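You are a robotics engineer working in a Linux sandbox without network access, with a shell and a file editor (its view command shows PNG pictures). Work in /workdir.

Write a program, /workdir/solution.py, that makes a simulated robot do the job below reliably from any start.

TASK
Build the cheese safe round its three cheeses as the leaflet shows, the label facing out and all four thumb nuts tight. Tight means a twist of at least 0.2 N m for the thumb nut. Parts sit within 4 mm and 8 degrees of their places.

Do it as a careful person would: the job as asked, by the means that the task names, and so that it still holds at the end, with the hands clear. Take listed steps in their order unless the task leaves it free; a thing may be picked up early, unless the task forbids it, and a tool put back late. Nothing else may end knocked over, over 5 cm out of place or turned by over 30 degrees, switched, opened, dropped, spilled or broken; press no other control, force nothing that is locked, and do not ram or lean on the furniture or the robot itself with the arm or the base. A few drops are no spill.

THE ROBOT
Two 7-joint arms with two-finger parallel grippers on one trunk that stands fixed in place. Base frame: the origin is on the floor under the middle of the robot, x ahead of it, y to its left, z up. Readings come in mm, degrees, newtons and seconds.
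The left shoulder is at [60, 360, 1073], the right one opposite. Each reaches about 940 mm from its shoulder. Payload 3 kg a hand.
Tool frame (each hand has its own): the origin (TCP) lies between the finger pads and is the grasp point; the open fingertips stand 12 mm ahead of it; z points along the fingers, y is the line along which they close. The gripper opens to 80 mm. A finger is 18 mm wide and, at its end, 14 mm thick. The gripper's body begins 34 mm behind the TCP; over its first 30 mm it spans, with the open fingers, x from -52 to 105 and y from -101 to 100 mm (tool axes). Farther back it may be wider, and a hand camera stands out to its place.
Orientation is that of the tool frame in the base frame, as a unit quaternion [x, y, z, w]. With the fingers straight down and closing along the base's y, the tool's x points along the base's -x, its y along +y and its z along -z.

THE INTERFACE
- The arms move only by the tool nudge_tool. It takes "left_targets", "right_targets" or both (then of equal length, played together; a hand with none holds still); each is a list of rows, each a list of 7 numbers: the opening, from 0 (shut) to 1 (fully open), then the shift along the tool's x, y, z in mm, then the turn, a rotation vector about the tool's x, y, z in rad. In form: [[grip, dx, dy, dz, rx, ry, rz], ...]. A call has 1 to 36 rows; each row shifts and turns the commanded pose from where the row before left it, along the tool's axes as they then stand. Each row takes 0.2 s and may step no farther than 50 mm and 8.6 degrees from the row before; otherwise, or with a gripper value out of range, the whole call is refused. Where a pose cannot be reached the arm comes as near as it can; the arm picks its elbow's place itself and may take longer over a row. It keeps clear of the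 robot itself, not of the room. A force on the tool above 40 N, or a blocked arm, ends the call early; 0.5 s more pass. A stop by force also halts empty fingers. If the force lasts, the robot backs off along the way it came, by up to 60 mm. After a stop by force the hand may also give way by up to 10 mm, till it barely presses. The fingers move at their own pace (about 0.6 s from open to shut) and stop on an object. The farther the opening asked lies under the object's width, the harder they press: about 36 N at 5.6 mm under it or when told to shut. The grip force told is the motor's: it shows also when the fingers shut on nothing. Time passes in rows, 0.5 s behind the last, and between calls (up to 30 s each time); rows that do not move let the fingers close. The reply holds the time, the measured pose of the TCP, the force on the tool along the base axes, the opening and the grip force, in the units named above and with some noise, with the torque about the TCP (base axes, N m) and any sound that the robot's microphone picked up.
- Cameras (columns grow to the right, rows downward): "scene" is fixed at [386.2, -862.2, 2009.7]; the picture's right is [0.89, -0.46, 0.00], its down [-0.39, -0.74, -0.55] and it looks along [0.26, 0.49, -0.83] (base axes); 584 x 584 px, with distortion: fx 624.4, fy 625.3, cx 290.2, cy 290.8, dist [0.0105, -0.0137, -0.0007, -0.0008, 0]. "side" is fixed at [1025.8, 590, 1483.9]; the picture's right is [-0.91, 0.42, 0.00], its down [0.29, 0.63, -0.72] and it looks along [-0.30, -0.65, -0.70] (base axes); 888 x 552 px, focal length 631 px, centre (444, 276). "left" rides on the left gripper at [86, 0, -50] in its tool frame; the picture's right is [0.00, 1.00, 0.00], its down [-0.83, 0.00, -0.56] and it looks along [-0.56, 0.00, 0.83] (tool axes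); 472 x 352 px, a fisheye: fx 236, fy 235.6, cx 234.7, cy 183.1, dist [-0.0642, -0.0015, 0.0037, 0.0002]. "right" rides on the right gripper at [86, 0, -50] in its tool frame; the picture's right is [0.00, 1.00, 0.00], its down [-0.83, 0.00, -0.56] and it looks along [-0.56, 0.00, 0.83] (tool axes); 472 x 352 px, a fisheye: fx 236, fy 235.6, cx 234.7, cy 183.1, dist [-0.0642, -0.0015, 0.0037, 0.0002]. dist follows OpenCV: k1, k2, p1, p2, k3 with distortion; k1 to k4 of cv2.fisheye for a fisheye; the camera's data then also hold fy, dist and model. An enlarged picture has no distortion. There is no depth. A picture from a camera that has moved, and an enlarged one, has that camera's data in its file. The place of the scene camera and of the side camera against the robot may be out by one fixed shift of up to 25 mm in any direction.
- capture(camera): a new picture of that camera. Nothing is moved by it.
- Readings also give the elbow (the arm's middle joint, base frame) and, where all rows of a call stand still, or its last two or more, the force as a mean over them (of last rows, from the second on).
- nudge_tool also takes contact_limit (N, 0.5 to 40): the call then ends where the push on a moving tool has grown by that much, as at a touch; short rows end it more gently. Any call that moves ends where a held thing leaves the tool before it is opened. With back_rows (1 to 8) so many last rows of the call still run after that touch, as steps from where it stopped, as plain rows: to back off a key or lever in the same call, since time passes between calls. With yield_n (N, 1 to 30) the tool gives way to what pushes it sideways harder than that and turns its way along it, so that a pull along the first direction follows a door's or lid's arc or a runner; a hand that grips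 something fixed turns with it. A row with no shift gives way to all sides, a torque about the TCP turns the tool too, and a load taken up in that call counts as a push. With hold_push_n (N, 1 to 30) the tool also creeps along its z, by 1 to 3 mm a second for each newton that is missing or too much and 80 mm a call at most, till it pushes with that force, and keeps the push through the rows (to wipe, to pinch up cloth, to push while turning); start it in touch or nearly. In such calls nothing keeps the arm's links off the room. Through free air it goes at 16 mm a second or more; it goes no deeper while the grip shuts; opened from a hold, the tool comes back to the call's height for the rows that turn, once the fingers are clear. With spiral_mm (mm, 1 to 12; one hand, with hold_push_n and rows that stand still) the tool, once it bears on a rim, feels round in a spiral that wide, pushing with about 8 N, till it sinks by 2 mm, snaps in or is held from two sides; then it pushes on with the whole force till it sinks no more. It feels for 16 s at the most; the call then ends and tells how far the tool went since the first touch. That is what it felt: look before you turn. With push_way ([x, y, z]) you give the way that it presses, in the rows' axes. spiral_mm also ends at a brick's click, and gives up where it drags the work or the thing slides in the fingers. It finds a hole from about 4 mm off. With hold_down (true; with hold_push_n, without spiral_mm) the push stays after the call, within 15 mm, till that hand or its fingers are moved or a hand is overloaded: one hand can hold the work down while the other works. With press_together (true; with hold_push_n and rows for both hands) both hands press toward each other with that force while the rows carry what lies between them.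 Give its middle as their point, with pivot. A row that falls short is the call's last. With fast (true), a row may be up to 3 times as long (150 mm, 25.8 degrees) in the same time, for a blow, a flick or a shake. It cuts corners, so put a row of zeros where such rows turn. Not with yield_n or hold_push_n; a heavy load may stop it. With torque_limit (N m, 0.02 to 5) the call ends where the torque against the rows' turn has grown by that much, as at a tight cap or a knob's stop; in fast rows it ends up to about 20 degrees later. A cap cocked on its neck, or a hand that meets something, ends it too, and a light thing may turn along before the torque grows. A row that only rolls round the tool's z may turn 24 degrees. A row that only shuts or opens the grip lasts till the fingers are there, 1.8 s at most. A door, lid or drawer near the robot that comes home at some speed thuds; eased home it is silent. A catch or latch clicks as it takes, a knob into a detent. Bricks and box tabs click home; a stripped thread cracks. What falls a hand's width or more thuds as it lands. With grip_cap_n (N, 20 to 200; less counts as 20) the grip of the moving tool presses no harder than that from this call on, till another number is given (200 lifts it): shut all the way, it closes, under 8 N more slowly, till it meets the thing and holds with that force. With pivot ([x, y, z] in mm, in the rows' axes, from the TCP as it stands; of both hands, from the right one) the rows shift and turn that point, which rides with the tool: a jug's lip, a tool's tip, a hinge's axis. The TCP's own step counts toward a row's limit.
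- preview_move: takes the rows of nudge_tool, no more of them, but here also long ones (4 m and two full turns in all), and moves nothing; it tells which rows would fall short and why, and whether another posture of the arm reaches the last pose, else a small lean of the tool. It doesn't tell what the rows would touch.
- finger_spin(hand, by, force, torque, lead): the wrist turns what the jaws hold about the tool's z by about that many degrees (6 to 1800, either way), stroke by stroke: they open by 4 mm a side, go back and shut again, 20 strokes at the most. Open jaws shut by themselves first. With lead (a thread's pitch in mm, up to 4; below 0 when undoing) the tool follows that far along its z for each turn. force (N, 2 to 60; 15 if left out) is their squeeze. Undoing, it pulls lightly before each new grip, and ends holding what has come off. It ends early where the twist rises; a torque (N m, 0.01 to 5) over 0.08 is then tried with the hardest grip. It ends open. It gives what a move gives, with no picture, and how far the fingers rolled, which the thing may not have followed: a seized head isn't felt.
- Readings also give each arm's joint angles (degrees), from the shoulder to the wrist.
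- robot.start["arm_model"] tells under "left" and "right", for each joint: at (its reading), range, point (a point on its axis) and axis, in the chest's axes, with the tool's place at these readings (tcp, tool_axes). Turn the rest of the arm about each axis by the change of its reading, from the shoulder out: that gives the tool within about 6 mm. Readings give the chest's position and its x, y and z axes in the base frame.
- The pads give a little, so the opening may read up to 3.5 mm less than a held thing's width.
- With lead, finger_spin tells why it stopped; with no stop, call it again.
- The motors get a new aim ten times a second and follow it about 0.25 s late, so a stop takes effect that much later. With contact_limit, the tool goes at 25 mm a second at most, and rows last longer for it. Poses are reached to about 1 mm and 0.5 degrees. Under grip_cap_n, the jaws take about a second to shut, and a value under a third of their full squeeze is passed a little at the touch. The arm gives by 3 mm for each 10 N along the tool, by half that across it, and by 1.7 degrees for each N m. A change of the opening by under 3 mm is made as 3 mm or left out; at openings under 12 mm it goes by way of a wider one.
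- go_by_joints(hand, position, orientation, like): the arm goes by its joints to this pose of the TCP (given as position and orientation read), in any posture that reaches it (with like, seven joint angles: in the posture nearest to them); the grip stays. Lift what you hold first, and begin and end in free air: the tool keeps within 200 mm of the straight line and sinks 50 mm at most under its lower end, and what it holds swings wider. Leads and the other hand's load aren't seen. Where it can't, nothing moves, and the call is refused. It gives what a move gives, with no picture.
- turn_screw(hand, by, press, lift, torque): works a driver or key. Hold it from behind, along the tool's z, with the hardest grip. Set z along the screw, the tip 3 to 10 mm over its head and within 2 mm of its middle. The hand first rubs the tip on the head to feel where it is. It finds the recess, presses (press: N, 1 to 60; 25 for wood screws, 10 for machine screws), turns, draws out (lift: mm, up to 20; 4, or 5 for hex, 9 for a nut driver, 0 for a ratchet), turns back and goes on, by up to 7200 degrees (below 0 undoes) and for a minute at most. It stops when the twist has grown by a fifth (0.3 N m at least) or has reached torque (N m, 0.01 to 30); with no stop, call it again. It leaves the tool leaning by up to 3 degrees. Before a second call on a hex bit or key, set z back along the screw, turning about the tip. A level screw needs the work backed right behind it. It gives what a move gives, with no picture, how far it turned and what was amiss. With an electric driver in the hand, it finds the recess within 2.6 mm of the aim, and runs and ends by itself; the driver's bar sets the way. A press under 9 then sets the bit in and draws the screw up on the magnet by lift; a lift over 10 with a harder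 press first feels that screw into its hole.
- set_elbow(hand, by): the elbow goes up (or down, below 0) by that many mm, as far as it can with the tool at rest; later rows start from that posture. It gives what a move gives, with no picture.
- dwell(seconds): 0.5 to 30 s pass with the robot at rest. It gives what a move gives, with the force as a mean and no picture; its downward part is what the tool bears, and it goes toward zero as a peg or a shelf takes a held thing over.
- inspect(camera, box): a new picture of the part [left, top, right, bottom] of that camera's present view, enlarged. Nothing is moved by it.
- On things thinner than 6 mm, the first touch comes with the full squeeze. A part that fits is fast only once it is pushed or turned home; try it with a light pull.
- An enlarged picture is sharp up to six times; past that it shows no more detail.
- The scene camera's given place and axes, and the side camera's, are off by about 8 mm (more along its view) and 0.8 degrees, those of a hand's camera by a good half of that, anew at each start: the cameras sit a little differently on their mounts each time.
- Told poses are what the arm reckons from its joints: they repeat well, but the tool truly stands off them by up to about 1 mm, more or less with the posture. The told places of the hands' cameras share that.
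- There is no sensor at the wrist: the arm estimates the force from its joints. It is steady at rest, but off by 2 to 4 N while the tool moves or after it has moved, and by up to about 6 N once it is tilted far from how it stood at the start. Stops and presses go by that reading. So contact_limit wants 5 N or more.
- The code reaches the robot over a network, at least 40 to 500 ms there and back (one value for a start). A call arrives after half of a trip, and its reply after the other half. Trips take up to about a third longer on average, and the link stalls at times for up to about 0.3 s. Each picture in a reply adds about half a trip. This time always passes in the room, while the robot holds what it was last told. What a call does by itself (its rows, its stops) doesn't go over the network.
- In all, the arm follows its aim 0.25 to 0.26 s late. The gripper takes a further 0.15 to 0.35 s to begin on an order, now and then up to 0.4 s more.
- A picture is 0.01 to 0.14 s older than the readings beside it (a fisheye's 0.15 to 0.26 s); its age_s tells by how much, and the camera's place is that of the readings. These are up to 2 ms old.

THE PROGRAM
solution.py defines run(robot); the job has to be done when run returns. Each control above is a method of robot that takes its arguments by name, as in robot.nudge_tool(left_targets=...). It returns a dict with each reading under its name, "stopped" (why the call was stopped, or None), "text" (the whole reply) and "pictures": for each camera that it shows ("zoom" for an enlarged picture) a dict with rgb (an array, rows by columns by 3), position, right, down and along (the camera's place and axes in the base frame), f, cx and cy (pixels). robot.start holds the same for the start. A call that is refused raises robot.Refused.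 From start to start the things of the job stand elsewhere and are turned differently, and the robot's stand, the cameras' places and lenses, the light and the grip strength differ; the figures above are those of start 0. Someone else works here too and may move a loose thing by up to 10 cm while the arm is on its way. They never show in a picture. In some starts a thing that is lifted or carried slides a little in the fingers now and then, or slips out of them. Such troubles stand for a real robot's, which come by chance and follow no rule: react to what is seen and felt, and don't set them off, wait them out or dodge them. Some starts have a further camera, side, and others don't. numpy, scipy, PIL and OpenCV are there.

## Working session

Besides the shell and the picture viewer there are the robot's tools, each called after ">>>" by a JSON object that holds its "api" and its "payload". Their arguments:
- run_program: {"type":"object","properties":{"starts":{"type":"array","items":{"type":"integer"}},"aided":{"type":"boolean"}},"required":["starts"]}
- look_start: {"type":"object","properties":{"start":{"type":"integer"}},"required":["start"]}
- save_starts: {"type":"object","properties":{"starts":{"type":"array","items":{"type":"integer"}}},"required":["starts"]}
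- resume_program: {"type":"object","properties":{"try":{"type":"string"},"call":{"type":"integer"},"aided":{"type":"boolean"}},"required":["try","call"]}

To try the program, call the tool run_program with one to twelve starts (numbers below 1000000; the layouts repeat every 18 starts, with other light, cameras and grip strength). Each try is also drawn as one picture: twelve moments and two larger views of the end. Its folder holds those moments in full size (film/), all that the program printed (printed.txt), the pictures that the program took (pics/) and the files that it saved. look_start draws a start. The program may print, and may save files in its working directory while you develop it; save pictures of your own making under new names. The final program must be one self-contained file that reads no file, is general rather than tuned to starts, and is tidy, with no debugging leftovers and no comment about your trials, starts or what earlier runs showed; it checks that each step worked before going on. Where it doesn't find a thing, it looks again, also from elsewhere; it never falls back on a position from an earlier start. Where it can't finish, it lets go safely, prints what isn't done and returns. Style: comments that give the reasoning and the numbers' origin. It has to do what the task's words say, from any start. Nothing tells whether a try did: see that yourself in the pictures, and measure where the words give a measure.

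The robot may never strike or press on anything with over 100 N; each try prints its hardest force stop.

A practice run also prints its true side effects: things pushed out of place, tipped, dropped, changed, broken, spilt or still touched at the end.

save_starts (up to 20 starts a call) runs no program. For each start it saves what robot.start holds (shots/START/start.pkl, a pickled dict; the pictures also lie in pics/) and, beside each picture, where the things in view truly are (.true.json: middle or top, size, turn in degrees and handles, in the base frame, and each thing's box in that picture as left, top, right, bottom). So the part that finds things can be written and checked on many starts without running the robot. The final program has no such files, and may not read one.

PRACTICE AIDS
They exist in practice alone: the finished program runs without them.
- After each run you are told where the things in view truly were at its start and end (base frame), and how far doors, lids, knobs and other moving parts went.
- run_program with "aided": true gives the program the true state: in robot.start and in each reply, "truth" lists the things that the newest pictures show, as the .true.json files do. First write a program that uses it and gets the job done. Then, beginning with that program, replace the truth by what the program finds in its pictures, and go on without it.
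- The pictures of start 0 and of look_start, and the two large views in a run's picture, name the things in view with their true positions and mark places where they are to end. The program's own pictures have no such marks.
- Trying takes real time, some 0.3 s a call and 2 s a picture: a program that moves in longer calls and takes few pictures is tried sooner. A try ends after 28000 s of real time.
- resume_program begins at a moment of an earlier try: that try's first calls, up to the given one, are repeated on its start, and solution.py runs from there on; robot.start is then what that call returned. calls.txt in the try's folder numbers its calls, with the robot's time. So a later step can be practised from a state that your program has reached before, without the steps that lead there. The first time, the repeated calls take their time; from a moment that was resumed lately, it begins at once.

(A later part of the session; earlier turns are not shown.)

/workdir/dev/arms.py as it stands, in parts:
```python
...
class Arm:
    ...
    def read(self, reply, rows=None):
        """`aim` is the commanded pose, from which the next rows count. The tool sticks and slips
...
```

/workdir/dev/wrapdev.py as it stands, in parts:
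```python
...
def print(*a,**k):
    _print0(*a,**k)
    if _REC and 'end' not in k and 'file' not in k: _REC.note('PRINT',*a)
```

```bash
cd /workdir; cat dev/geo.py dev/shapes.py
```

```text
from contextlib import suppress
from functools import partial

import cv2
import numpy as np
from scipy.ndimage import gaussian_filter1d
from scipy.sparse import coo_matrix
from scipy.sparse.csgraph import dijkstra
from scipy.spatial import cKDTree
from scipy.spatial.transform import Rotation

# ----------------------------------------------------------------------------
# Poses: 4 x 4 matrices in the base frame, mm
# ----------------------------------------------------------------------------

UP = np.array([0.0, 0.0, 1.0])


def frame(position=(0, 0, 0), axes=np.eye(3)):
    pose = np.eye(4)
    pose[:3, :3], pose[:3, 3] = axes, position
    return pose


def turn(axis, degrees):
    return frame(axes=Rotation.from_euler(axis, degrees, degrees=True).as_matrix())


def shift(x=0.0, y=0.0, z=0.0):
    return frame((x, y, z))


def placed(x, y, z, yaw):
    return shift(x, y, z) @ turn("z", yaw)


def from_step(step):
    """The pose of a small step: three shifts, then a rotation vector."""
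    return frame(step[:3], Rotation.from_rotvec(step[3:]).as_matrix())


def to_step(pose):
    return np.r_[pose[:3, 3], Rotation.from_matrix(pose[:3, :3]).as_rotvec()]


def inverse(pose):
    return frame(-pose[:3, :3].T @ pose[:3, 3], pose[:3, :3].T)


def apply(pose, points):
    return np.asarray(points, float) @ pose[:3, :3].T + pose[:3, 3]


def wrap(degrees):
    return (degrees + 180.0) % 360.0 - 180.0


def yaw_of(pose):
    return float(np.degrees(np.arctan2(pose[1, 0], pose[0, 0])))


def tilt_of(pose):
    return float(np.degrees(np.arccos(np.clip(pose[2, 2], -1, 1))))


def gap(a, b):
    """Distance (mm) and angle (degrees) between two poses."""
    step = to_step(inverse(a) @ b)
    return float(np.linalg.norm(step[:3])), float(np.degrees(np.linalg.norm(step[3:])))


def between(a, b, share):
    return a @ from_step(share * to_step(inverse(a) @ b))


def corners(low, high):
    return np.array([[x, y, z] for x in (low[0], high[0]) for y in (low[1], high[1])
                     for z in (low[2], high[2])], float)


# ----------------------------------------------------------------------------
# The parts. Sizes are measured from enlarged pictures; each part's origin is
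# the middle of its underside.
# ----------------------------------------------------------------------------

TABLE = 740.0                       # height of the table top
TABLE_AREA = ((550, -750), (990, 550))   # its usable part; the leaflet stands behind
FLOOR, DECK, ROD_TOP = 14.0, 20.0, 166.0  # base: recess and sockets, top face, rod tips
RODS = [(95, 70), (-95, 70), (95, -70), (-95, -70)]
POST_HEIGHT, PANEL_HEIGHT, SLAT_TOP = 130.0, 123.0, 10.8
GROOVE = 7.0                        # from a post's middle to the floor of a groove
RAIL = 109.0                        # a panel's top rail begins at this height
EAVES = FLOOR + POST_HEIGHT         # the roof lies on the posts
ROOF = 10.0                         # its thickness
SLATE_TOP, STAND_FLOOR = 8.0, 8.0   # what the cheeses and the panels stand on at first


def outline(points, z):
    return [((*a, z), (*b, z)) for a, b in zip(points, points[1:] + points[:1])]


def rectangle(half_x, half_y, z, at=(0, 0)):
    return outline([(at[0] + sx * half_x, at[1] + sy * half_y)
                    for sx, sy in ((-1, -1), (1, -1), (1, 1), (-1, 1))], z)


def circle(radius, z, at=(0, 0)):
    angles = np.arange(16) * np.pi / 8
    return outline([(at[0] + radius * np.cos(a), at[1] + radius * np.sin(a)) for a in angles], z)


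def block(half_x, half_y, low, high, at=(0, 0)):
    return (at[0] - half_x, at[1] - half_y, low), (at[0] + half_x, at[1] + half_y, high)


def uprights(points, low, high):
    return [((*p, low), (*p, high)) for p in points]


def block_edges(half_x, half_y, low, high, at=(0, 0)):
    foot = rectangle(half_x, half_y, low, at)
    return foot + rectangle(half_x, half_y, high, at) + uprights([a[:2] for a, _ in foot], low, high)


def along_edges(edges, spacing):
    """Points on the edges, with the edges' directions there."""
    points, directions = [np.zeros((0, 3))], [np.zeros((0, 3))]
    for a, b in np.array(edges, float):
        length = np.linalg.norm(b - a)
        count = max(1, round(length / spacing))
        points.append(a + np.outer((np.arange(count) + 0.5) / count, b - a))
        directions.append(np.tile((b - a) / length, (count, 1)))
    return np.vstack(points), np.vstack(directions)


def lattice(low, high, spacing):
    ticks = [np.linspace(a, b, int(np.ceil((b - a) / spacing)) + 1) for a, b in zip(low, high)]
    return np.stack(np.meshgrid(*ticks, indexing="ij"), -1).reshape(-1, len(ticks))


def skin_of(boxes, spacing=7.0):
    """Points on the faces of boxes; they stand for them in clearance checks."""
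    points = []
    for low, high in boxes:
        inner = lattice(low, high, spacing)
        points.append(inner[(np.isclose(inner, low) | np.isclose(inner, high)).any(1)])
    return np.vstack(points)


class Shape:
    """Boxes hide things and are in the way, edges are what a picture shows.
    Rounds are turned bodies (x, y, [(radius, z), ...]), seen by their outline.
    `face_edges` lie on a thin part's faces and run together when it is seen edge-on.
    `top` is the height of the face seen from above, `bore` the radius kept
    clear of its dark middle, `period` the turn after which it looks the same."""

    def __init__(self, boxes=(), edges=(), rounds=(), face_edges=(), spacing=5.0,
                 top=None, colour=None, bore=0.0, period=180):
        self.boxes = np.array(boxes, float).reshape(-1, 2, 3)
        self.points, self.directions = along_edges(edges, spacing)
        self.on_faces = along_edges(face_edges, spacing)
        self.spacing, self.top, self.colour, self.bore, self.period = spacing, top, colour, bore, period
        angles = np.arange(40) * np.pi / 20
        self.rounds = [np.array([(x + r * np.cos(a), y + r * np.sin(a), z)
                                 for r, z in profile for a in angles]) for x, y, profile in rounds]
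        around = [(body.min(0), body.max(0)) for body in self.rounds]
        self.bulk = np.array(list(self.boxes) + around)
        self.low, self.high = self.bulk[:, 0].min(0), self.bulk[:, 1].max(0)
        self.skin = skin_of(self.bulk)

    def seen_from(self, eye):
        """Edge points and directions for an eye at this place of the shape's frame."""
        points, directions = [self.points], [self.directions]
        if abs(eye[1]) > 25:
            points.append(self.on_faces[0])
            directions.append(self.on_faces[1])
        for body in self.rounds:
            rays = body - eye
            ahead = rays.mean(0) / np.linalg.norm(rays.mean(0))
            across = np.linalg.svd(ahead[None])[2][1:]
            flat = rays @ across.T / np.maximum(rays @ ahead, 1.0)[:, None]
            rim = body[cv2.convexHull((1000 * flat).astype(np.float32), returnPoints=False)[:, 0]]
            more = along_edges(list(zip(rim, np.roll(rim, -1, 0))), self.spacing)
            points.append(more[0])
            directions.append(more[1])
        return np.vstack(points), np.vstack(directions)


class RodEnd(Shape):
    """Only the two flanks count: the rings of a rod's tip and of its hole are too easily mixed up."""

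    def seen_from(self, eye):
        points, directions = super().seen_from(eye)
        flanks = np.abs(directions[:, 2]) > 0.9
        return points[flanks], directions[flanks]


def base_shape():
    """A board's foot is lost in its shadow, so only the top's edges count."""
    edges = rectangle(118, 93, DECK) + rectangle(87.25, 46.35, DECK)
    for rod in RODS:
        edges += rectangle(13.9, 13.9, DECK, rod)
    rods = [(*rod, [(2.7, FLOOR), (2.8, ROD_TOP - 1), (2, ROD_TOP)]) for rod in RODS]
    return Shape([block(118, 93, 0, DECK)], edges, rods, top=DECK, colour="wood")


def rack_shape():
    boxes = [block(78, 45, 0, SLAT_TOP)]
    edges = [((-76, y, SLAT_TOP), (76, y, SLAT_TOP))
             for slat in range(6) for y in (15.4 * slat - 45, 15.4 * slat - 32)]
    for end in (-82, 82):
        boxes.append(block(4, 45, 0, 28, (end, 0)))
        edges += block_edges(3.85, 44.85, 0, 27.7, (end, 0))    # the bars' edges are eased
    return Shape(boxes, edges, top=SLAT_TOP, colour="pale wood")


def post_section(half=13, groove=4):
    """The grooves, 8 wide and 6 deep, lie in the +x and +y faces."""
    return [(-half, -half), (half, -half), (half, -groove), (GROOVE, -groove), (GROOVE, groove), (half, groove),
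            (half, half), (groove, half), (groove, GROOVE), (-groove, GROOVE), (-groove, half), (-half, half)]


def post_top_shape():
    """Only the top face, with its eased edges: among the walls the rest of a post misleads more than it tells."""
    return Shape([block(13, 13, -1, 0)], outline(post_section(12.85, 4.1), 0) + circle(4.1, 0), spacing=1.2)


def post_shape():
    section = post_section()
    edges = outline(section, POST_HEIGHT) + circle(4.05, POST_HEIGHT) + outline(section, 0)
    edges += uprights([p for p in section if 13 in np.abs(p)], 0, POST_HEIGHT)
    pieces = [(-13, -13, 7, 7), (7, -13, 13, -4), (-13, 7, -4, 13), (4, 4, 13, 13)]
    boxes = [((a, b, 0), (c, d, POST_HEIGHT)) for a, b, c, d in pieces]
    return Shape(boxes, edges, spacing=2.5, top=POST_HEIGHT, colour="wood", bore=6.0, period=360)


def panel_shape(half, colour):
    """A frame 6 thick with rails of 14 and stiles of 20; the gauze hides nothing."""
    boxes = [block(half, 3, 0, 14), block(half, 3, RAIL, PANEL_HEIGHT),
             block(10, 3, 14, RAIL, (10 - half, 0)), block(10, 3, 14, RAIL, (half - 10, 0))]
    # Seen edge-on, only the corners and the top rail's joint tell how high it is: more points there.
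    marks = [((x, y - 0.25, z), (x, y + 0.25, z))
             for x in (-half, half) for z in (0, RAIL, PANEL_HEIGHT) for y in np.linspace(-1.8, 1.8, 7)]
    edges = block_edges(half, 3.2, 0, PANEL_HEIGHT)     # the bright wood bleeds over its edges by 0.2 mm
    return Shape(boxes, edges + marks, face_edges=block_edges(half - 20, 3, 14, RAIL),
                 spacing=4.0, top=PANEL_HEIGHT, colour=colour)


def roof_shape():
    edges = rectangle(118, 93, ROOF)
    for rod in RODS:
        edges += circle(4.0, ROOF, rod)
    return Shape([block(118, 93, 0, ROOF), block(45, 8, ROOF, 34)], edges, top=ROOF, colour="wood")


def turned_shape(profile, top, colour):
    return Shape(rounds=[(0, 0, profile)], spacing=2.0, top=top, colour=colour)


SHAPES = {
    "base": base_shape(),
    "rack": rack_shape(),
    "post": post_shape(),
    "post top": post_top_shape(),
    "roof": roof_shape(),
    "long panel": panel_shape(87, "cream"),
    "short panel": panel_shape(62, "cream"),
    "labelled panel": panel_shape(87, "blue"),
    "nut": turned_shape([(11.7, 0), (12.3, 0.6), (12.3, 12.8), (10.4, 15.2), (6, 17.3), (1, 18)], 13.0, "brass"),
    "goat cheese": turned_shape([(18.5, 0), (21.3, 3), (22.4, 10), (22.4, 18), (21, 27), (18, 30.5)], 20.0, "white"),
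    "washed cheese": turned_shape([(19, 0), (21.3, 3), (22, 10), (22, 24), (21, 33), (18, 36)], 22.0, "orange"),
    "ashed cheese": turned_shape([(20, 0), (22, 3), (21.5, 8), (13.5, 44), (10, 47.5)], 22.0, "grey"),
    "slate": Shape([block(115, 35, 0, SLATE_TOP)], rectangle(115, 35, SLATE_TOP), top=SLATE_TOP, colour="dark"),
    "stand": Shape([block(53, 34, 0, 32)]),     # the piece of the stand under one panel
    "rod end": RodEnd(rounds=[(0, 0, [(2.95, -9), (2.95, -2)])], spacing=0.5),
}


class Part:
    """A thing with its pose: in the base frame, or in the tool frame of the hand that holds it."""

    def __init__(self, kind, pose, hand=None, shape=None):
        self.kind, self.pose, self.hand = kind, pose, hand
        self.shape = shape or SHAPES[kind]
        self.home = None        # where it last stood on the table, once it has been taken
        self.seat = None        # its pose on the base, once it is built in

    @property
    def place(self):
        return self.pose[:3, 3]


def hand_boxes(opening):
    """The gripper in its tool frame: fingertips, fingers, body, wrist, a box
    on its back, and the camera on its stalk."""
    boxes = [block(24, 102, -48, -34), block(35, 104, -160, -48), block(46, 46, -250, -95),
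             ((-52, -17, -100), (-24, 17, -40)), ((24, -6, -105), (85, 6, -56)), ((74, -13, -80), (110, 13, -39))]
    for side in (-1, 1):
        boxes.append(block(9, 7, -6, 12, (0, side * (opening / 2 + 7))))
        boxes.append(block(10.5, 10, -20, -6, (0, side * (opening / 2 + 11))))
        boxes.append(block(10.5, 13, -34, -20, (0, side * (opening / 2 + 14))))
    return np.array(boxes, float)
```

```bash
cd /workdir; cat dev/vision.py
```

```text
# ----------------------------------------------------------------------------
# Pictures, and fitting the parts' edges to them
# ----------------------------------------------------------------------------

def nominal_mount():
    """The hand camera's frame (right, down, along) in the tool frame."""
    c, s = np.cos(np.radians(34.2)), np.sin(np.radians(34.2))
    return frame((86, 0, -50), np.array([[0, 1, 0], [-c, 0, -s], [-s, 0, c]]).T)


def spread(x, y, z, rx, ry, rz):
    """Standard deviations of a step, given in mm and degrees."""
    return np.r_[x, y, z, np.radians([rx, ry, rz])]


# How far a pose may be from the guess. A standing thing is free in its plane;
# a held one can sink and swing between the pads (tool axes).
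STANDING = spread(10, 10, 0.3, 0.1, 0.1, 10)
STANDING_ROUND = spread(10, 10, 0.3, 0.1, 0.1, 0.01)
LYING = spread(10, 10, 10, 3, 3, 3)
GRIPPED = spread(0.4, 0.5, 4, 0.4, 5, 0.4)
SWUNG = spread(0.1, 0.5, 0.1, 0.4, 5, 0.4)
SEATED = spread(3, 3, 3, 1, 1, 3)
GRIPPED_ROUND = spread(2, 0.7, 3, 0.5, 3, 0.01)
SUNK = spread(0.01, 0.7, 3, 0.01, 0.01, 0.01)   # of a nut the fingers leave too little in view to tell more
ACROSS_PADS = spread(0.01, 0.7, 0.01, 0.8, 0.01, 0.5)
IN_SOCKET = spread(3, 3, 0.5, 0.1, 0.1, 2)
HELD_OUT = spread(10, 1.5, 6, 0.7, 5, 0.7)      # a panel in the other hand, in its own axes
UNBOUND = spread(20, 20, 10, 2, 2, 10)
MOUNT_ERROR = spread(5, 5, 5, 0.6, 0.6, 0.6)        # as the robot's description gives it
ARM_ERROR = spread(0.3, 0.3, 0.3, 0.06, 0.06, 0.06)  # told against true pose, view by view


def told_pose(picture):
    return frame(picture["position"], np.column_stack([picture["right"], picture["down"], picture["along"]]))


class Camera:
    def __init__(self, hand, picture, tool):
        self.hand = hand
        self.lens = {key: value for key, value in picture.items() if key != "rgb"}
        self.told_mount = inverse(tool) @ told_pose(picture)
        self.mount = nominal_mount()    # the true one, once calibrated
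        self.table_tone = None      # the table's colour in it, as a white balance


def to_pixels(lens, points):
    """Project points that are given in the camera's frame."""
    x, y, z = points.T
    if lens.get("model") == "fisheye":
        radius = np.maximum(np.hypot(x, y), 1e-9)
        angle = np.minimum(np.arctan2(radius, z), 1.6)
        scale = angle * np.polyval(np.r_[np.array(lens["dist"])[::-1], 1.0], angle ** 2) / radius
    else:
        scale = 1 / np.maximum(z, 1e-3)
    return np.column_stack([lens["cx"] + lens["f"] * scale * x,
                            lens["cy"] + lens.get("fy", lens["f"]) * scale * y])


def blocked(eye, points, boxes):
    """Which lines of sight from the eye to the points pass through one of the boxes?"""
    if not len(boxes) or not len(points):
        return np.zeros(len(points), bool)
    rays = points - eye
    rays = np.where(np.abs(rays) < 1e-9, 1e-9, rays)[:, None]
    a, b = (boxes[:, 0] - eye) / rays, (boxes[:, 1] - eye) / rays
    enter, leave = np.minimum(a, b).max(2), np.maximum(a, b).min(2)
    return ((enter < leave) & (enter < 1) & (leave > 0)).any(1)


def grown(boxes, by):
    return boxes + np.array([[-by], [by]])


class View:
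    """One picture of a hand camera. The arm creeps by half a millimetre after
    a move, so the tool's pose is taken from the picture's own data."""

    def __init__(self, picture, camera, opening):
        self.lens = {key: value for key, value in picture.items() if key != "rgb"}
        self.rgb = cv2.GaussianBlur(picture["rgb"].astype(np.float32), (0, 0), 0.7)
        self.camera, self.tool = camera, told_pose(picture) @ inverse(camera.told_mount)
        self.error = np.eye(4)      # how far the tool truly stood off its told pose
        boxes = hand_boxes(opening)
        self.fingers = grown(np.r_[boxes[:1], boxes[6:]], 1.0)

    def eye(self):
        return self.tool @ self.error @ self.camera.mount

    def seen_pose(self, part):
        """The part's pose in the camera's frame."""
        if part.hand == self.camera.hand:
            return inverse(self.camera.mount) @ part.pose
        return inverse(self.eye()) @ part.pose

    def shows(self, points):
        """Which points (camera frame) lie in the picture and clear of the hand?"""
        pixels = to_pixels(self.lens, points)
        height, width = self.rgb.shape[:2]
        good = (points[:, 2] > 5) & (pixels > 3).all(1) & (pixels < (width - 4, height - 4)).all(1)
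        # The lens gives a round picture, 60 degrees to each side.
        good &= points[:, 2] > np.cos(np.radians(57)) * np.linalg.norm(points, axis=1)
        mount = self.camera.mount
        good[good] = ~blocked(mount[:3, 3], apply(mount, points[good]), self.fingers)
        return good

    def usable(self, pixels):
        """Which pixels show the room rather than the hand or the lens's black corners?"""
        mask = np.zeros(self.rgb.shape[:2], np.uint8)
        mask[3:-3, 3:-3] = 1
        if self.lens.get("model") == "fisheye":
            rows, columns = np.indices(mask.shape)
            mask &= np.hypot(columns - self.lens["cx"], rows - self.lens["cy"]) < 0.93 * self.lens["f"]
        for low, high in self.fingers:
            seen = apply(inverse(self.camera.mount), lattice(low, high, 12))
            outline = to_pixels(self.lens, seen[seen[:, 2] > 8]).astype(np.int32)
            cv2.fillConvexPoly(mask, cv2.convexHull(outline), 0)
        pixels = pixels.astype(np.float32)
        return cv2.remap(mask, pixels[..., 0], pixels[..., 1], cv2.INTER_NEAREST)

    def colours(self, pixels):
        pixels = np.asarray(pixels, np.float32)
        return cv2.remap(self.rgb, pixels[..., 0], pixels[..., 1], cv2.INTER_LINEAR,
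                         borderMode=cv2.BORDER_REPLICATE)


def step_jacobian(points, gradients):
    """How gradient . point changes with a small step of the points' frame."""
    return np.hstack([gradients, np.cross(points, gradients)])


class Trace:
    """The edge points of one part that one view can show, and how strong an
    edge the picture has at each distance across them."""

    def __init__(self, view, part, others, reach):
        self.view, self.part = view, part
        pose = view.seen_pose(part)
        eye = inverse(pose)[:3, 3]
        points, directions = part.shape.seen_from(eye)
        keep = view.shows(apply(pose, points))
        keep[keep] = ~blocked(eye, points[keep], grown(part.shape.boxes, -0.35))
        for other in others:
            if other is not part and keep.any():
                into = inverse(view.seen_pose(other))
                keep[keep] = ~blocked(into[:3, 3], apply(into @ pose, points[keep]), other.shape.bulk)
        rays = points - eye
        keep &= np.linalg.norm(np.cross(rays, directions), axis=1) > 0.2 * np.linalg.norm(rays, axis=1)
        self.points, directions = points[keep], directions[keep]
        self.count = len(self.points)
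        if not self.count:
            return
        seen = apply(pose, self.points)
        self.pixels = to_pixels(view.lens, seen)
        tangents = to_pixels(view.lens, apply(pose, self.points + 0.1 * directions)) - self.pixels
        tangents /= np.linalg.norm(tangents, axis=1)[:, None]
        self.normals = tangents[:, ::-1] * (1, -1)
        self.scale = view.lens["f"] / np.linalg.norm(seen, axis=1)      # pixels per mm
        width = int(min(reach * np.median(self.scale), 90)) + 3
        self.pitch = 0.5 if width < 25 else 1.0
        offsets = np.arange(-width, width + 0.1, self.pitch)
        across = self.pixels[:, None] + offsets[None, :, None] * self.normals[:, None]
        profile = sum(view.colours(across + k * tangents[:, None]) for k in (-1.5, 0, 1.5)) / 3
        # Contrast per pixel against the brightness there, so that shade and exposure don't count.
        change = np.linalg.norm(profile[:, 2:] - profile[:, :-2], axis=2) / (2 * self.pitch)
        self.strength = change / (np.linalg.norm(profile[:, 1:-1], axis=2) + 30)
        self.offsets = offsets[1:-1]

    def pick_edges(self, reach):
        """Take the likeliest edge within about `reach` mm of each point."""
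        s, rows = self.strength, np.arange(self.count)
        peak = np.zeros_like(s)
        peak[:, 1:-1] = (s[:, 1:-1] >= s[:, 2:]) & (s[:, 1:-1] > s[:, :-2])
        self.window = np.maximum(reach * self.scale, 1.5)
        nearness = np.exp(-(self.offsets / self.window[:, None]) ** 2)
        best = np.argmax(peak * np.sqrt(s) * nearness, 1).clip(1, s.shape[1] - 2)
        before, at, after = s[rows, best - 1], s[rows, best], s[rows, best + 1]
        offset = self.offsets[best] + 0.5 * self.pitch * (before - after) / np.minimum(before - 2 * at + after, -1e-9)
        self.weight = peak[rows, best] * np.clip((at - 0.008) / 0.03, 0, 1)
        self.found = self.pixels + offset.clip(-99, 99)[:, None] * self.normals

    def linearise(self):
        """Misfit in pixels, and its change with steps of the part, the mount and the tool."""
        view, part = self.view, self.part
        pose = view.seen_pose(part)
        seen = apply(pose, self.points)
        pixels = to_pixels(view.lens, seen)
        gradients = np.column_stack([((to_pixels(view.lens, seen + 0.01 * axis) - pixels) * self.normals).sum(1)
                                     for axis in np.eye(3)]) / 0.01
        mount = view.camera.mount
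        in_tool = step_jacobian(apply(mount, seen), gradients @ mount[:3, :3].T)
        if part.hand == view.camera.hand:
            by_part, by_tool = in_tool, 0 * in_tool
        else:
            by_part, by_tool = step_jacobian(self.points, gradients @ pose[:3, :3]), -in_tool
        misfit = ((pixels - self.found) * self.normals).sum(1)
        return misfit, by_part, -step_jacobian(seen, gradients), by_tool


def stepped(part, pose, step):
    """Steps of a held part are taken in the tool's axes, those of others in their own."""
    return from_step(step) @ pose if part.hand else pose @ from_step(step)


def solve(traces, priors, calibrate=False):
    """Robust least squares over the parts' poses, each view's arm error and,
    on request, the cameras' mounts. priors: {part: (guess, spread)}."""
    views = list(dict.fromkeys(t.view for t in traces))
    cameras = list(dict.fromkeys(v.camera for v in views)) if calibrate else []
    from_several_places = any(gap(view.tool, views[0].tool)[0] > 3 for view in views)
    unknowns = list(priors) + (views if from_several_places else []) + cameras
    slot = {u: slice(6 * i, 6 * i + 6) for i, u in enumerate(unknowns)}
    for _ in range(4):
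        normal, right = np.zeros((6 * len(unknowns),) * 2), np.zeros(6 * len(unknowns))
        for unknown, s in slot.items():
            if unknown in priors:
                guess, sigma = priors[unknown]
                off = unknown.pose @ inverse(guess) if unknown.hand else inverse(guess) @ unknown.pose
            elif unknown in views:
                off, sigma = unknown.error, ARM_ERROR
            else:
                off, sigma = inverse(nominal_mount()) @ unknown.mount, MOUNT_ERROR
            normal[s, s] += np.diag(sigma ** -2)
            right[s] -= to_step(off) / sigma ** 2
        for trace in traces:
            misfit, *jacobians = trace.linearise()
            # Neighbouring points share their errors, so each counts as rather uncertain.
            noise = np.hypot(0.5, 0.4 * trace.scale)
            weight = trace.weight / (noise ** 2 * (1 + (2.5 * misfit / trace.window) ** 2) ** 2)
            blocks = [(slot[u], j) for u, j in zip((trace.part, trace.view.camera, trace.view), jacobians) if u in slot]
            for s, j in blocks:
                right[s] -= j.T @ (weight * misfit)
                for t, k in blocks:
                    normal[s, t] += j.T @ (weight[:, None] * k)
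        step = np.linalg.solve(normal, right)
        for unknown, s in slot.items():
            if unknown in priors:
                unknown.pose = stepped(unknown, unknown.pose, step[s])
            elif unknown in views:
                unknown.error = unknown.error @ from_step(step[s])
            else:
                unknown.mount = unknown.mount @ from_step(step[s])


def traces_of(views, parts, others, reach):
    traces = [Trace(view, part, others, 2 * reach) for view in views for part in parts]
    traces = [t for t in traces if t.count >= 8]
    for trace in traces:
        trace.pick_edges(reach)
    return traces


def snap(part, views, others, sigma, reach):
    """Try a grid of steps in the part's three freest directions and take the
    one that lays most of its edges on edges of the pictures."""
    traces = traces_of(views, [part], others, reach)
    if not traces:
        return
    by_part = [t.linearise()[1] for t in traces]
    motion = np.sqrt(np.mean(np.vstack([j / t.scale[:, None] for j, t in zip(by_part, traces)]) ** 2, 0))
    free = np.argsort(-motion * sigma)[:3]
    limit = np.minimum(0.7 * reach / np.maximum(motion[free], 1e-9), 2.5 * sigma[free])
    counts = np.clip(np.ceil(9 * limit * motion[free] / (0.7 * reach)), 0, 9).astype(int)
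    grid = np.stack(np.meshgrid(*[np.linspace(-m, m, 2 * n + 1) for m, n in zip(limit, counts)]), -1).reshape(-1, 3)
    score, total = np.zeros(len(grid)), 0
    for trace, jacobian in zip(traces, by_part):
        some = slice(None, None, 1 + trace.count // 250)
        blur = max(1, int(0.1 * reach * np.median(trace.scale) / trace.pitch))
        strength = trace.strength[some] / (trace.strength[some] + 0.04)
        strength = cv2.blur(cv2.dilate(strength, np.ones((1, 2 * (blur // 2) + 1))), (2 * blur + 1, 1))
        index = (grid @ jacobian[some][:, free].T - trace.offsets[0]) / trace.pitch
        index = np.rint(index).astype(int).clip(0, strength.shape[1] - 1)
        score += strength[np.arange(len(strength)), index].sum(1)
        total += len(strength)
    step = np.zeros(6)
    step[free] = grid[np.argmax(score / total - 0.01 * ((grid / limit) ** 2).sum(1))]
    part.pose = stepped(part, part.pose, step)


def support(traces, part):
    """The share of the part's visible edge points that lie on an edge of the pictures."""
    hits = [t.weight * (np.abs(t.linearise()[0]) < np.maximum(0.5 * t.scale, 0.7)) for t in traces if t.part is part]
    return float(np.mean(np.concatenate(hits))) if hits else 0.0


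def fit(views, freedoms, others=(), reach=6.0, widths=(1.5, 0.8, 0.6)):
    """Fit parts ({part: spread}) that lie within `reach` mm of their poses. Returns each part's support."""
    others = list(dict.fromkeys([*others, *freedoms]))
    priors = {part: (part.pose, sigma) for part, sigma in freedoms.items()}
    for part, sigma in freedoms.items():
        for width in (reach, reach / 3):
            if width >= 2:
                snap(part, views, others, sigma, width)
    for width in widths:
        traces = traces_of(views, freedoms, others, width)
        solve(traces, priors)
    return {part: support(traces, part) for part in freedoms}


def fit_held(view, part, sigma, others):
    """Fit a part in the fingers. It may have sunk and swung since the last look, so several
    guesses are tried; the one that it hasn't moved wins a close call. Returns the support."""
    last, best, most = part.pose, part.pose, 0.0
    for swing in (0, -2, 2, -4, 4, -6, 6, -9, 9) if sigma[4] > 0.01 else (0,):
        for sink in np.arange(0, 15, 3.5) if sigma[2] > 1 else (0,):
            part.pose = shift(z=sink) @ turn("y", swing) @ last
            found = fit([view], {part: sigma}, others, reach=0, widths=(2.5, 1.2, 0.6))[part]
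            if found > most + 0.02:
                best, most = part.pose, found
        if most > 0.93:
            break
    part.pose = best
    return most


class EndFace:
    """A panel held by its top rail shows the camera little but one end face, as a narrow
    strip. Edge fitting can't tell there how it has sunk or swung. The shades along
    the strip's middle can: they give the angles of its foot, the rail's joint and its top."""

    PITCH = 0.05
    ANGLES = np.arange(3.0, 58.0, PITCH)    # from the tool's z, towards the fingers

    def __init__(self, view, panel):
        self.eye, self.pose = view.camera.mount[:3, 3], panel.pose
        self.end = panel.shape.high[0] * np.sign(panel.pose[0, 0])
        eye, angles = apply(inverse(panel.pose), self.eye), np.radians(self.ANGLES)
        rays = np.column_stack([-np.sin(angles), 0 * angles, np.cos(angles)]) @ panel.pose[:3, :3]
        to_end = (self.end - eye[0]) / rays[:, 0]
        lengths = np.maximum(np.where(to_end > 0, to_end, np.inf).clip(0, 190), (PANEL_HEIGHT - eye[2]) / rays[:, 2])
        middle = (eye + rays * lengths[:, None]) * (1, 0, 1)
        pixels = np.array([to_pixels(view.lens, apply(view.seen_pose(panel), middle + (0, y, 0)))
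                           for y in np.linspace(-1.2, 1.2, 9)])
        self.shade = np.log(view.colours(pixels).mean(0) + 15)
        self.slope = gaussian_filter1d(self.shade, 3, axis=0, order=1) / self.PITCH

    def angle(self, pose, height):
        x, _, z = apply(pose, (self.end, 0, height)) - self.eye
        return np.degrees(np.arctan2(-x, z))

    def foot(self):
        """Walk down the plain stile to the first change of shade by 15 % that lasts
        for 0.8 degrees. The lower rail's joint, just before it, is half as wide."""
        start = np.searchsorted(self.ANGLES, self.angle(self.pose, 0) + 11)
        for i in range(start, 20, -1):
            plain = np.median(self.shade[i + 6:i + 50], axis=0)
            if np.linalg.norm(self.shade[i - 16:i] - plain, axis=1).min() > 0.15:
                near = slice(i - 6, i + 8)
                return self.ANGLES[near][np.linalg.norm(self.slope[near], axis=1).argmax()]
        return None

    def measured_pose(self):
        """For each sink the foot's angle gives the swing; the right sink lays the top and the joint on lines."""
        foot = self.foot()
        if foot is None:
            return None
        lines = gaussian_filter1d(np.linalg.norm(self.slope, axis=1), 4)
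        best, most = None, 0.0
        for sink in np.arange(-6, 16, 0.1):
            swings = np.array([-15, -5, 0, 5, 15])
            feet = [self.angle(shift(z=sink) @ turn("y", swing) @ self.pose, 0) for swing in swings]
            pose = shift(z=sink) @ turn("y", np.interp(-foot, -np.array(feet), swings)) @ self.pose
            score = np.sqrt(np.interp([self.angle(pose, PANEL_HEIGHT), self.angle(pose, RAIL)], self.ANGLES, lines)).sum()
            if score > most:
                best, most = pose, score
        return best

    def moved_since(self, earlier):
        """By how many degrees the top and the joint have moved in the picture; the foot may be hidden."""
        low, high = np.searchsorted(self.ANGLES, [self.angle(self.pose, RAIL) - 1.5, self.angle(self.pose, PANEL_HEIGHT) + 1.5])
        shifts = np.arange(-60, 61)
        return self.PITCH * abs(shifts[np.argmax([(earlier.slope[low:high] * np.roll(self.slope, n, 0)[low:high]).sum() for n in shifts])])


def label_side(view, panel):
    """The sign of y on the panel's labelled face. The label, 60 mm long, is white on the blue
    top rail, so on its face the rail's middle is at least half as red again as its ends."""
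    pose = view.seen_pose(panel)
    side = np.sign(inverse(pose)[1, 3])
    middle, ends = (view.colours(to_pixels(view.lens, apply(pose, points))[None])[0, :, 0].mean()
                    for xs in (range(-24, 25, 3), (-46, -42, -38, 38, 42, 46))
                    for points in [[(x, 3 * side, RAIL + z) for x in xs for z in (4, 7, 10)]])
    return side if middle > 1.5 * ends else -side
```

```bash
cd /workdir; cat dev/finder.py; cat dev/devtools.py dev/load.py dev/fake.py
```

```text
# ----------------------------------------------------------------------------
# Finding parts whose places are not known
# ----------------------------------------------------------------------------

# Tone and its spread for each material, measured against the table's tone in
# the same camera, which cancels that camera's colour cast and brightness.
COLOURS = {
    "table": ((0.0, 0.0, 0.0), (0.07, 0.07, 0.9)),
    "wood": ((0.35, -0.19, -0.03), (0.07, 0.1, 0.4)),
    "pale wood": ((0.27, -0.07, 0.36), (0.08, 0.09, 0.4)),
    "cream": ((0.14, 0.11, 0.47), (0.08, 0.08, 0.35)),
    "blue": ((-0.15, 0.31, 0.0), (0.13, 0.15, 0.5)),
    "brass": ((0.32, -0.85, 0.0), (0.2, 0.4, 0.9)),
    "white": ((0.12, 0.19, 0.62), (0.09, 0.1, 0.3)),
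    "grey": ((0.11, 0.21, -0.05), (0.07, 0.08, 0.3)),
    "orange": ((0.45, -0.36, 0.26), (0.09, 0.11, 0.3)),
    "dark": ((0.11, 0.24, -0.6), (0.08, 0.1, 0.35)),
}


def tone(rgb):
    """Red against green, blue against green, and green, as logarithms."""
    red, green, blue = np.moveaxis(np.log(rgb + 4), -1, 0)
    return np.stack([red - green, blue - green, green], -1)


def learn_table_tone(view):
    """The table's tone is the commonest one where the table lies in the picture."""
    seen = apply(inverse(view.eye()), lattice((*TABLE_AREA[0], TABLE), (*TABLE_AREA[1], TABLE), 12))
    tones = tone(view.colours(to_pixels(view.lens, seen[view.shows(seen)])[None])[0])
    alike = np.linalg.norm(tones[:, None, :2] - tones[None, ::10, :2], axis=2) < 0.04
    view.camera.table_tone = np.median(tones[alike[:, alike.sum(0).argmax()]], 0)


def likeness(view, rgb, colour):
    middle, width = COLOURS[colour]
    # In a bright picture the colour's red may lie beyond what the sensor can show.
    red, blue, green = view.camera.table_tone + middle
    expected = tone(np.minimum(np.exp(green + np.array([red, 0, blue])) - 4, 245))
    return np.exp(-0.5 * (((tone(rgb) - expected) / width) ** 2).sum(-1))


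def colour_share(views, points, colour, others=()):
    """How much the points show this colour, over the views in which nothing hides them; None if none does."""
    values = []
    for view in views:
        eye = view.eye()
        seen = apply(inverse(eye), points)
        keep = view.shows(seen)
        for other in others:
            into = inverse(eye @ view.seen_pose(other))
            keep &= ~blocked(apply(into, eye[:3, 3]), apply(into, points), other.shape.bulk)
        if keep.any():
            values.append(likeness(view, view.colours(to_pixels(view.lens, seen[keep])[None])[0], colour))
    return float(np.concatenate(values).mean()) if values else None


class Overhead:
    """All views laid onto one level plane. What lies in that plane agrees
    between them; what lies above or below it smears."""

    def __init__(self, views, height, low, high, pitch, colour):
        xs, ys = np.arange(low[0], high[0], pitch), np.arange(low[1], high[1], pitch)
        self.grid = np.stack(np.meshgrid(xs, ys, height, indexing="ij"), -1)[:, :, 0]
        size = self.grid.shape[:2]
        total, self.colour, self.edges = np.full(size, 1e-9), np.zeros(size), np.zeros((8, *size))
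        for view in views:
            seen = apply(inverse(view.eye()), self.grid.reshape(-1, 3))
            pixels = to_pixels(view.lens, seen).reshape(*size, 2)
            distance = np.linalg.norm(seen, axis=1).reshape(size)
            # Near and steep views count most.
            weight = view.usable(pixels) * (seen[:, 2].reshape(size) > 5) * (view.eye()[2, 3] - height) / distance ** 4
            weight *= view.lens["f"] * 1e6
            if weight.max() <= 0:
                continue
            rgb = view.colours(pixels)
            shades = cv2.GaussianBlur(np.log(rgb + 15), (0, 0), 0.7)
            by_x, by_y = np.gradient(shades, axis=(0, 1))
            for k, angle in enumerate(np.arange(8) * np.pi / 8):
                across = np.linalg.norm(by_x * np.cos(angle) + by_y * np.sin(angle), axis=2)
                along = np.linalg.norm(by_y * np.cos(angle) - by_x * np.sin(angle), axis=2)
                strength = np.maximum(across - along, 0)
                self.edges[k] += weight * cv2.dilate(strength / (strength + 0.06), np.ones((2, 2)))
            self.colour += weight * np.sqrt(likeness(view, rgb, colour))
            total += weight
        self.colour, self.edges = (self.colour / total) ** 2, self.edges / total


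def top_face(shape, attitude):
    """Height, inner points, rim points and rim headings of the face that a part shows from above."""
    height = shape.top + attitude[2, 3]
    if not len(shape.boxes):
        headings = np.arange(24) * np.pi / 12
        rim = shape.high[0] * np.column_stack([np.cos(headings), np.sin(headings)])
        return height, np.vstack([0.7 * rim, 0.35 * rim[::2]]), rim, headings
    points, directions = apply(attitude, shape.points), shape.directions @ attitude[:3, :3].T
    inner = apply(attitude, skin_of(grown(shape.boxes, -2.0), 4.0))
    if tilt_of(attitude) > 1:
        height = points[:, 2].max()
    inner = inner[np.abs(inner[:, 2] + 2 - height) < 0.5, :2]
    inner = inner[np.linalg.norm(inner, axis=1) >= shape.bore]
    level = np.flatnonzero((np.abs(points[:, 2] - height) < 0.5) & (np.abs(directions[:, 2]) < 0.1))
    level = level[::1 + len(level) // 120]
    headings = np.arctan2(directions[level, 1], directions[level, 0]) + np.pi / 2
    return height, inner[np.linspace(0, len(inner) - 1, 41).astype(int)], points[level, :2], headings


def candidates(views, shape, low, high, count, attitude=np.eye(4)):
    """Likely poses within an area, best first: the part's colour inside its top
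    face, edges along that face's rim, and other colours round it and in its bore."""
    height, inner, rim, headings = top_face(shape, attitude)
    half = np.abs(rim).max(0)
    radius, pitch = np.linalg.norm(half), 3.0 if half.min() > 30 else 2.0
    ring = along_edges(rectangle(*(half + 7), 0), half.sum() / 8)[0][:, :2]
    border = int((radius + 12) / pitch) + 1
    plane = Overhead(views, TABLE + height, np.subtract(low, border * pitch), np.add(high, border * pitch),
                     pitch, shape.colour)
    width = plane.colour.shape[1]
    colour, edges = plane.colour.ravel(), plane.edges.reshape(8, -1)
    core = 2 * int(half.min() / pitch) + 1
    cells = np.argwhere(cv2.blur(plane.colour, (core, core))[border:-border, border:-border] > 0.15) + border
    cells = cells @ (width, 1)
    yaws = np.arange(0, shape.period, min(np.degrees(2 * pitch / radius), 10)) if len(shape.boxes) else [0.0]
    hollow = 1 - colour[cells] if shape.bore and tilt_of(attitude) < 1 else 1.0

    def at(points, yaw, among):
        return among[:, None] + np.rint(points @ turn("z", yaw)[:2, :2].T / pitch).astype(int) @ (width, 1)

    scores = np.zeros((len(yaws), len(cells)))
    for row, yaw in zip(scores, yaws):
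        filled = hollow * colour[at(inner, yaw, cells)].mean(1) * (1 - 0.8 * colour[at(ring, yaw, cells)].mean(1))
        best = np.argsort(-filled)[:1500]
        bins = np.rint((headings + np.radians(yaw)) * 8 / np.pi).astype(int) % 8
        row[best] = filled[best] * edges[bins, at(rim, yaw, cells[best])].mean(1) ** 2
    poses, places = [], plane.grid.reshape(-1, 3)[cells, :2]
    while len(poses) < count and scores.size and scores.max() > 0.003:
        row, column = np.unravel_index(scores.argmax(), scores.shape)
        pose = placed(*places[column], TABLE, yaws[row])
        poses.append(pose @ attitude)
        scores[:, (np.abs((places - places[column]) @ pose[:2, :2]) < 0.8 * half + 8).all(1)] = 0
    return poses


def nearest_turn(pose, yaw, period):
    """The same placing of a part that repeats every `period` degrees, turned as near to `yaw` as it can be."""
    return pose @ turn("z", period * round(wrap(yaw - yaw_of(pose)) / period))


def sighting(view, part):
    """The edges of a board in the view of a camera that may sit far off its told place."""
    best, best_support = None, 0.72
    # A camera that sits higher or lower sees the board smaller or larger.
    for lift in (0, -6, 6, -12, 12, -18, 18):
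        for pose in candidates([view], part.shape, part.place[:2] - 50, part.place[:2] + 50, 1, shift(z=lift)):
            seen = Part(part.kind, nearest_turn(pose, yaw_of(part.pose), 180))
            found = fit([view], {seen: UNBOUND}, reach=6, widths=(3, 2, 1.2, 0.8, 0.6))[seen]
            if found > best_support:
                best, best_support = traces_of([view], [seen], [], 0.6)[0], found
                best.part = part
        if best_support > 0.86:
            break
    return best


def calibrate(traces):
    """Find how the cameras sit on the hands from sightings of the base and the
    roof. Returns the sightings that agree with each other."""
    traces = list(traces)
    while traces:
        priors = {t.part: (t.part.pose, STANDING) for t in traces}
        for window in (300, 30, 3):
            for trace in traces:
                trace.window = window
            solve(traces, priors, calibrate=True)
        worst = max(traces, key=lambda t: np.linalg.norm(t.view.error[:3, 3]))
        if np.linalg.norm(worst.view.error[:3, 3]) < 1.0:    # the arm itself errs by up to 1 mm
            break
        traces.remove(worst)
    return traces
import pickle, json, glob, time
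np.set_printoptions(suppress=True,precision=2,linewidth=160)
def load_view(path,cams):
    p,r=pickle.load(open(path,'rb'))
    h='left' if np.linalg.norm(p['position']-r['left_position'])<110 else 'right'
    return View(p,cams[h],frame(r[h+'_position'],Rotation.from_quat(r[h+'_orientation']).as_matrix()),r[h+'_gripper_width'])
KIND={'cheese safe base':'base','grooved post':'post','slatted rack':'rack','long gauze panel':'long panel','short gauze panel':'short panel','labelled gauze panel':'labelled panel','cheese safe roof':'roof','thumb nut':'nut'}
def truth_parts(s):
    T={}
    for f in glob.glob(f'/workdir/shots/{s}/pics/*.true.json'):
        for t in json.load(open(f))['things']: T[(t['name'],tuple(t['centre']))]=t
    out=[]
    for t in T.values():
        k=KIND.get(t['name'],t['name']); P=placed(*t['centre'][:2],t['foot_top_z'][0],t['yaw'])
        if k=='labelled panel': P=P@shift(y=5.5)
        out.append(Part(k,P))
    return out
def overlay(view,parts,others=(),scale=1):
    im=cv2.resize(view.rgb.clip(0,255).astype('u1'),None,fx=scale,fy=scale,interpolation=cv2.INTER_CUBIC)
    for t in traces_of([view],parts,list(parts)+list(others),0.6):
        good=t.weight*(np.abs(t.linearise()[0])<np.maximum(.5*t.scale,.7))>.3
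        for q,g in zip((t.pixels+.5)*scale-.5,good): cv2.circle(im,(int(q[0]*16),int(q[1]*16)),11,(0,255,255) if g else (255,0,255),-1,cv2.LINE_AA,4)
    return im
def sheet(ims,out,cols=4):
    h=max(i.shape[0] for i in ims);w=max(i.shape[1] for i in ims);cols=min(cols,len(ims))
    W=np.zeros((h*((len(ims)+cols-1)//cols),w*cols,3),'u1')
    for k,i in enumerate(ims): W[k//cols*h:k//cols*h+i.shape[0],k%cols*w:k%cols*w+i.shape[1]]=i
    cv2.imwrite(out,W[...,::-1])
def load_record(d):
    out=[]
    with open(d+'/record.pkl','rb') as f:
        while True:
            try: n,kw,r=pickle.load(f)
            except Exception: break
            out.append((n,kw,r))
    return out
def decoded(r):
    r=dict(r); r['pictures']={c:{**{k:v for k,v in p.items() if k!='png'},'rgb':cv2.imdecode(p['png'],1)} for c,p in r['pictures'].items()}
    return r
def views_of(d,cams,only=None,off=0):
    V={}; last=None
    for i,(n,kw,r) in enumerate(load_record(d)):
        if isinstance(r,str): continue
        if 'left_position' in r: last=r
        if n in('capture','inspect') and (only is None or i+off in only):
            h=kw['camera']
            if h not in cams: continue
            p=list(decoded(r)['pictures'].values())[0]
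            V[i+off]=View(p,cams[h],last[h+'_gripper_width'])
    return V
def errs(a,b): return to_step(inverse(a)@b)*[1,1,1,57.3,57.3,57.3]
# offline loader: exec all sources + devtools, and load checkpoints
import sys,pickle,io
D='/workdir/dev/'
for f in 'geo shapes vision finder arms bench builder devtools'.split(): exec(compile(open(D+f+'.py').read(),D+f+'.py','exec'))
class _Up(pickle.Unpickler):
    def persistent_load(s,i):
        return None if i=='robot' else SHAPES[i[6:]] if i[:6]=='shape:' else globals()[i[6:]]
def ck(run,i): return _Up(open(f'/workdir/runs/{run}/ck{i:02d}.pkl','rb')).load()
def P_(P): return np.r_[P[:3,3],yaw_of(P),tilt_of(P)]
#!/usr/bin/env python3
"""Kinematic smoke test of solution.py (dev build): blank pictures, fits pretend to succeed."""
import sys,os,pickle,copy,json,glob,time
import numpy as np
from scipy.spatial.transform import Rotation as R
S=int(sys.argv[1]); os.makedirs('/tmp/fake%d'%S,exist_ok=True); os.chdir('/tmp/fake%d'%S)
G={'__name__':'sol'}; 
import types; M=types.ModuleType('sol'); sys.modules['sol']=M; G=M.__dict__
exec(compile(open('/workdir/solution.py').read(),'solution.py','exec'),G)
exec(open('/workdir/dev/devtools.py').read(),G)
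globals().update({k:v for k,v in G.items() if k not in('print','__name__')})
class Fake:
    class Refused(Exception): pass
    def __init__(s):
        s.start=pickle.load(open(f'/workdir/shots/{S}/start.pkl','rb')); s.t=0
        s.P={h:frame(s.start[h+'_position'],R.from_quat(s.start[h+'_orientation']).as_matrix()) for h in('left','right')}
        s.mount={h:inverse(s.P[h])@told_pose(s.start['pictures'][h]) for h in s.P}
        s.w={h:80. for h in s.P}; s.g={h:0 for h in s.P}; s.n=0; s.pics=0
    def rep(s,**k):
        r=dict(clock=s.t,stopped=None,text='',pictures={})
        for h,P in s.P.items():
            r.update({h+'_position':list(P[:3,3]),h+'_orientation':list(R.from_matrix(P[:3,:3]).as_quat()),h+'_gripper_width':s.w[h],h+'_grip_force':s.g[h],h+'_contact_force':[0,0,0],h+'_moment':[0,0,0],h+'_joint angles':[0]*7})
        r.update(k); return r
    def nudge_tool(s,left_targets=None,right_targets=None,**o):
        for h,rows in(('left',left_targets),('right',right_targets)):
            if not rows: continue
            assert 1<=len(rows)<=36
            for r in rows:
                assert 0<=r[0]<=1 and np.linalg.norm(r[1:4])<=50 and np.degrees(np.linalg.norm(r[4:]))<=(24 if not any(r[1:6]) else 8.6),r
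                s.P[h]=s.P[h]@from_step(np.array(r[1:]))
            w=80*rows[-1][0]; s.w[h]=w; s.g[h]=0
            if WIDTH[h] is not None:
                if w<WIDTH[h]: s.w[h]=WIDTH[h]; s.g[h]=30
                else: WIDTH[h]=None
            a=getattr(B[0],h)
            if a.spare_reach(s.P[h][:3,3],s.P[h][:3,2])<0: print('  !! out of reach',h,a.stance(s.P[h]))
        s.t+=.2*len(left_targets or right_targets)+.8; s.n+=1
        if 'torque_limit' in o:
            s.k=getattr(s,'k',0)+1
            if s.k%9 in(8,0): return s.rep(stopped='torque')
        return s.rep()
    def pic(s,h):
        p=dict(s.start['pictures'][h]); E=s.P[h]@s.mount[h]
        p.update(position=E[:3,3],right=E[:3,0],down=E[:3,1],along=E[:3,2]); s.t+=.5; s.pics+=1
        return p
    def capture(s,camera): return s.rep(pictures={camera:s.pic(camera)})
    def inspect(s,camera,box): return s.rep(pictures={'zoom':s.pic(camera)})
    def go_by_joints(s,hand,position,orientation,like): s.P[hand]=frame(position,R.from_quat(orientation).as_matrix()); return s.rep()
    def dwell(s,seconds): s.t+=seconds; return s.rep()
    def finger_spin(s,hand,by,**k):
        s.P[hand]=s.P[hand]@shift(z=k.get('lead',0)*by/360); s.t+=30; return s.rep()
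WIDTH={'left':None,'right':None}; B=[None]
_c0=Bench.close_on
def close_on(s,arm,part,grip): WIDTH[arm.name]=grip.width; return _c0(s,arm,part,grip)
Bench.close_on=close_on
f0=G['fit']
def fit_(views,freedoms,*a,**k):
    b={p:p.pose for p in freedoms}
    if 'real' in sys.argv: f0(views,freedoms,*a,**k)
    for p in b: p.pose=b[p]
    return {p:1. for p in b}
EndFace.measured_pose=lambda s:s.pose; EndFace.moved_since=lambda s,e:0; G['label_side']=lambda v,p:-1
G['fit']=fit_; G['fit_held']=lambda *a:1.
def survey(s):
    B[0]=s; s.parts=[p for p in truth_parts(S) if p.kind in SHAPES]
    for p in s.parts:
        if p.kind in('base','roof','rack') : p.pose=nearest_turn(p.pose,-90,180)
        if 'cheese' in p.kind: goat=p; p.pose=placed(*p.place,-90)
    nuts=s.all_of('nut')
    while len(s.all_of('nut'))<4: s.parts.append(Part('nut',shift(0,40*len(s.all_of('nut'))-160)@nuts[0].pose))
    s.parts+=[Part('stand',p.pose@shift(z=-8)) for p in s.all_of(*PANELS)]
    for a in s.arms: a.camera.table_tone=np.array([0,0,5.])
Builder.survey=survey
r=Fake(); t=time.time(); G['run'](r); print('\nsim',r.t,'moves',r.n,'pics',r.pics,'cpu',time.time()-t)
print(''.join(l for l in open('log.txt').read().split('EXC')[1:]))
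```

```bash
cd /workdir
python3 - <<'E'
exec(open('/workdir/dev/ed.py').read())
print(open('/workdir/dev/ed.py').read())
E
```

```text
def sub(path, pairs):
    path='/workdir/dev/'+path; s=open(path).read()
    for a,b in pairs:
        assert s.count(a)==1,(path,a,s.count(a))
        s=s.replace(a,b)
    open(path,'w').write(s)
def cut(path,a,b,new):
    path='/workdir/dev/'+path; s=open(path).read(); i=s.index(a); j=s.index(b,i) if b else len(s)
    open(path,'w').write(s[:i]+new+s[j:])
```

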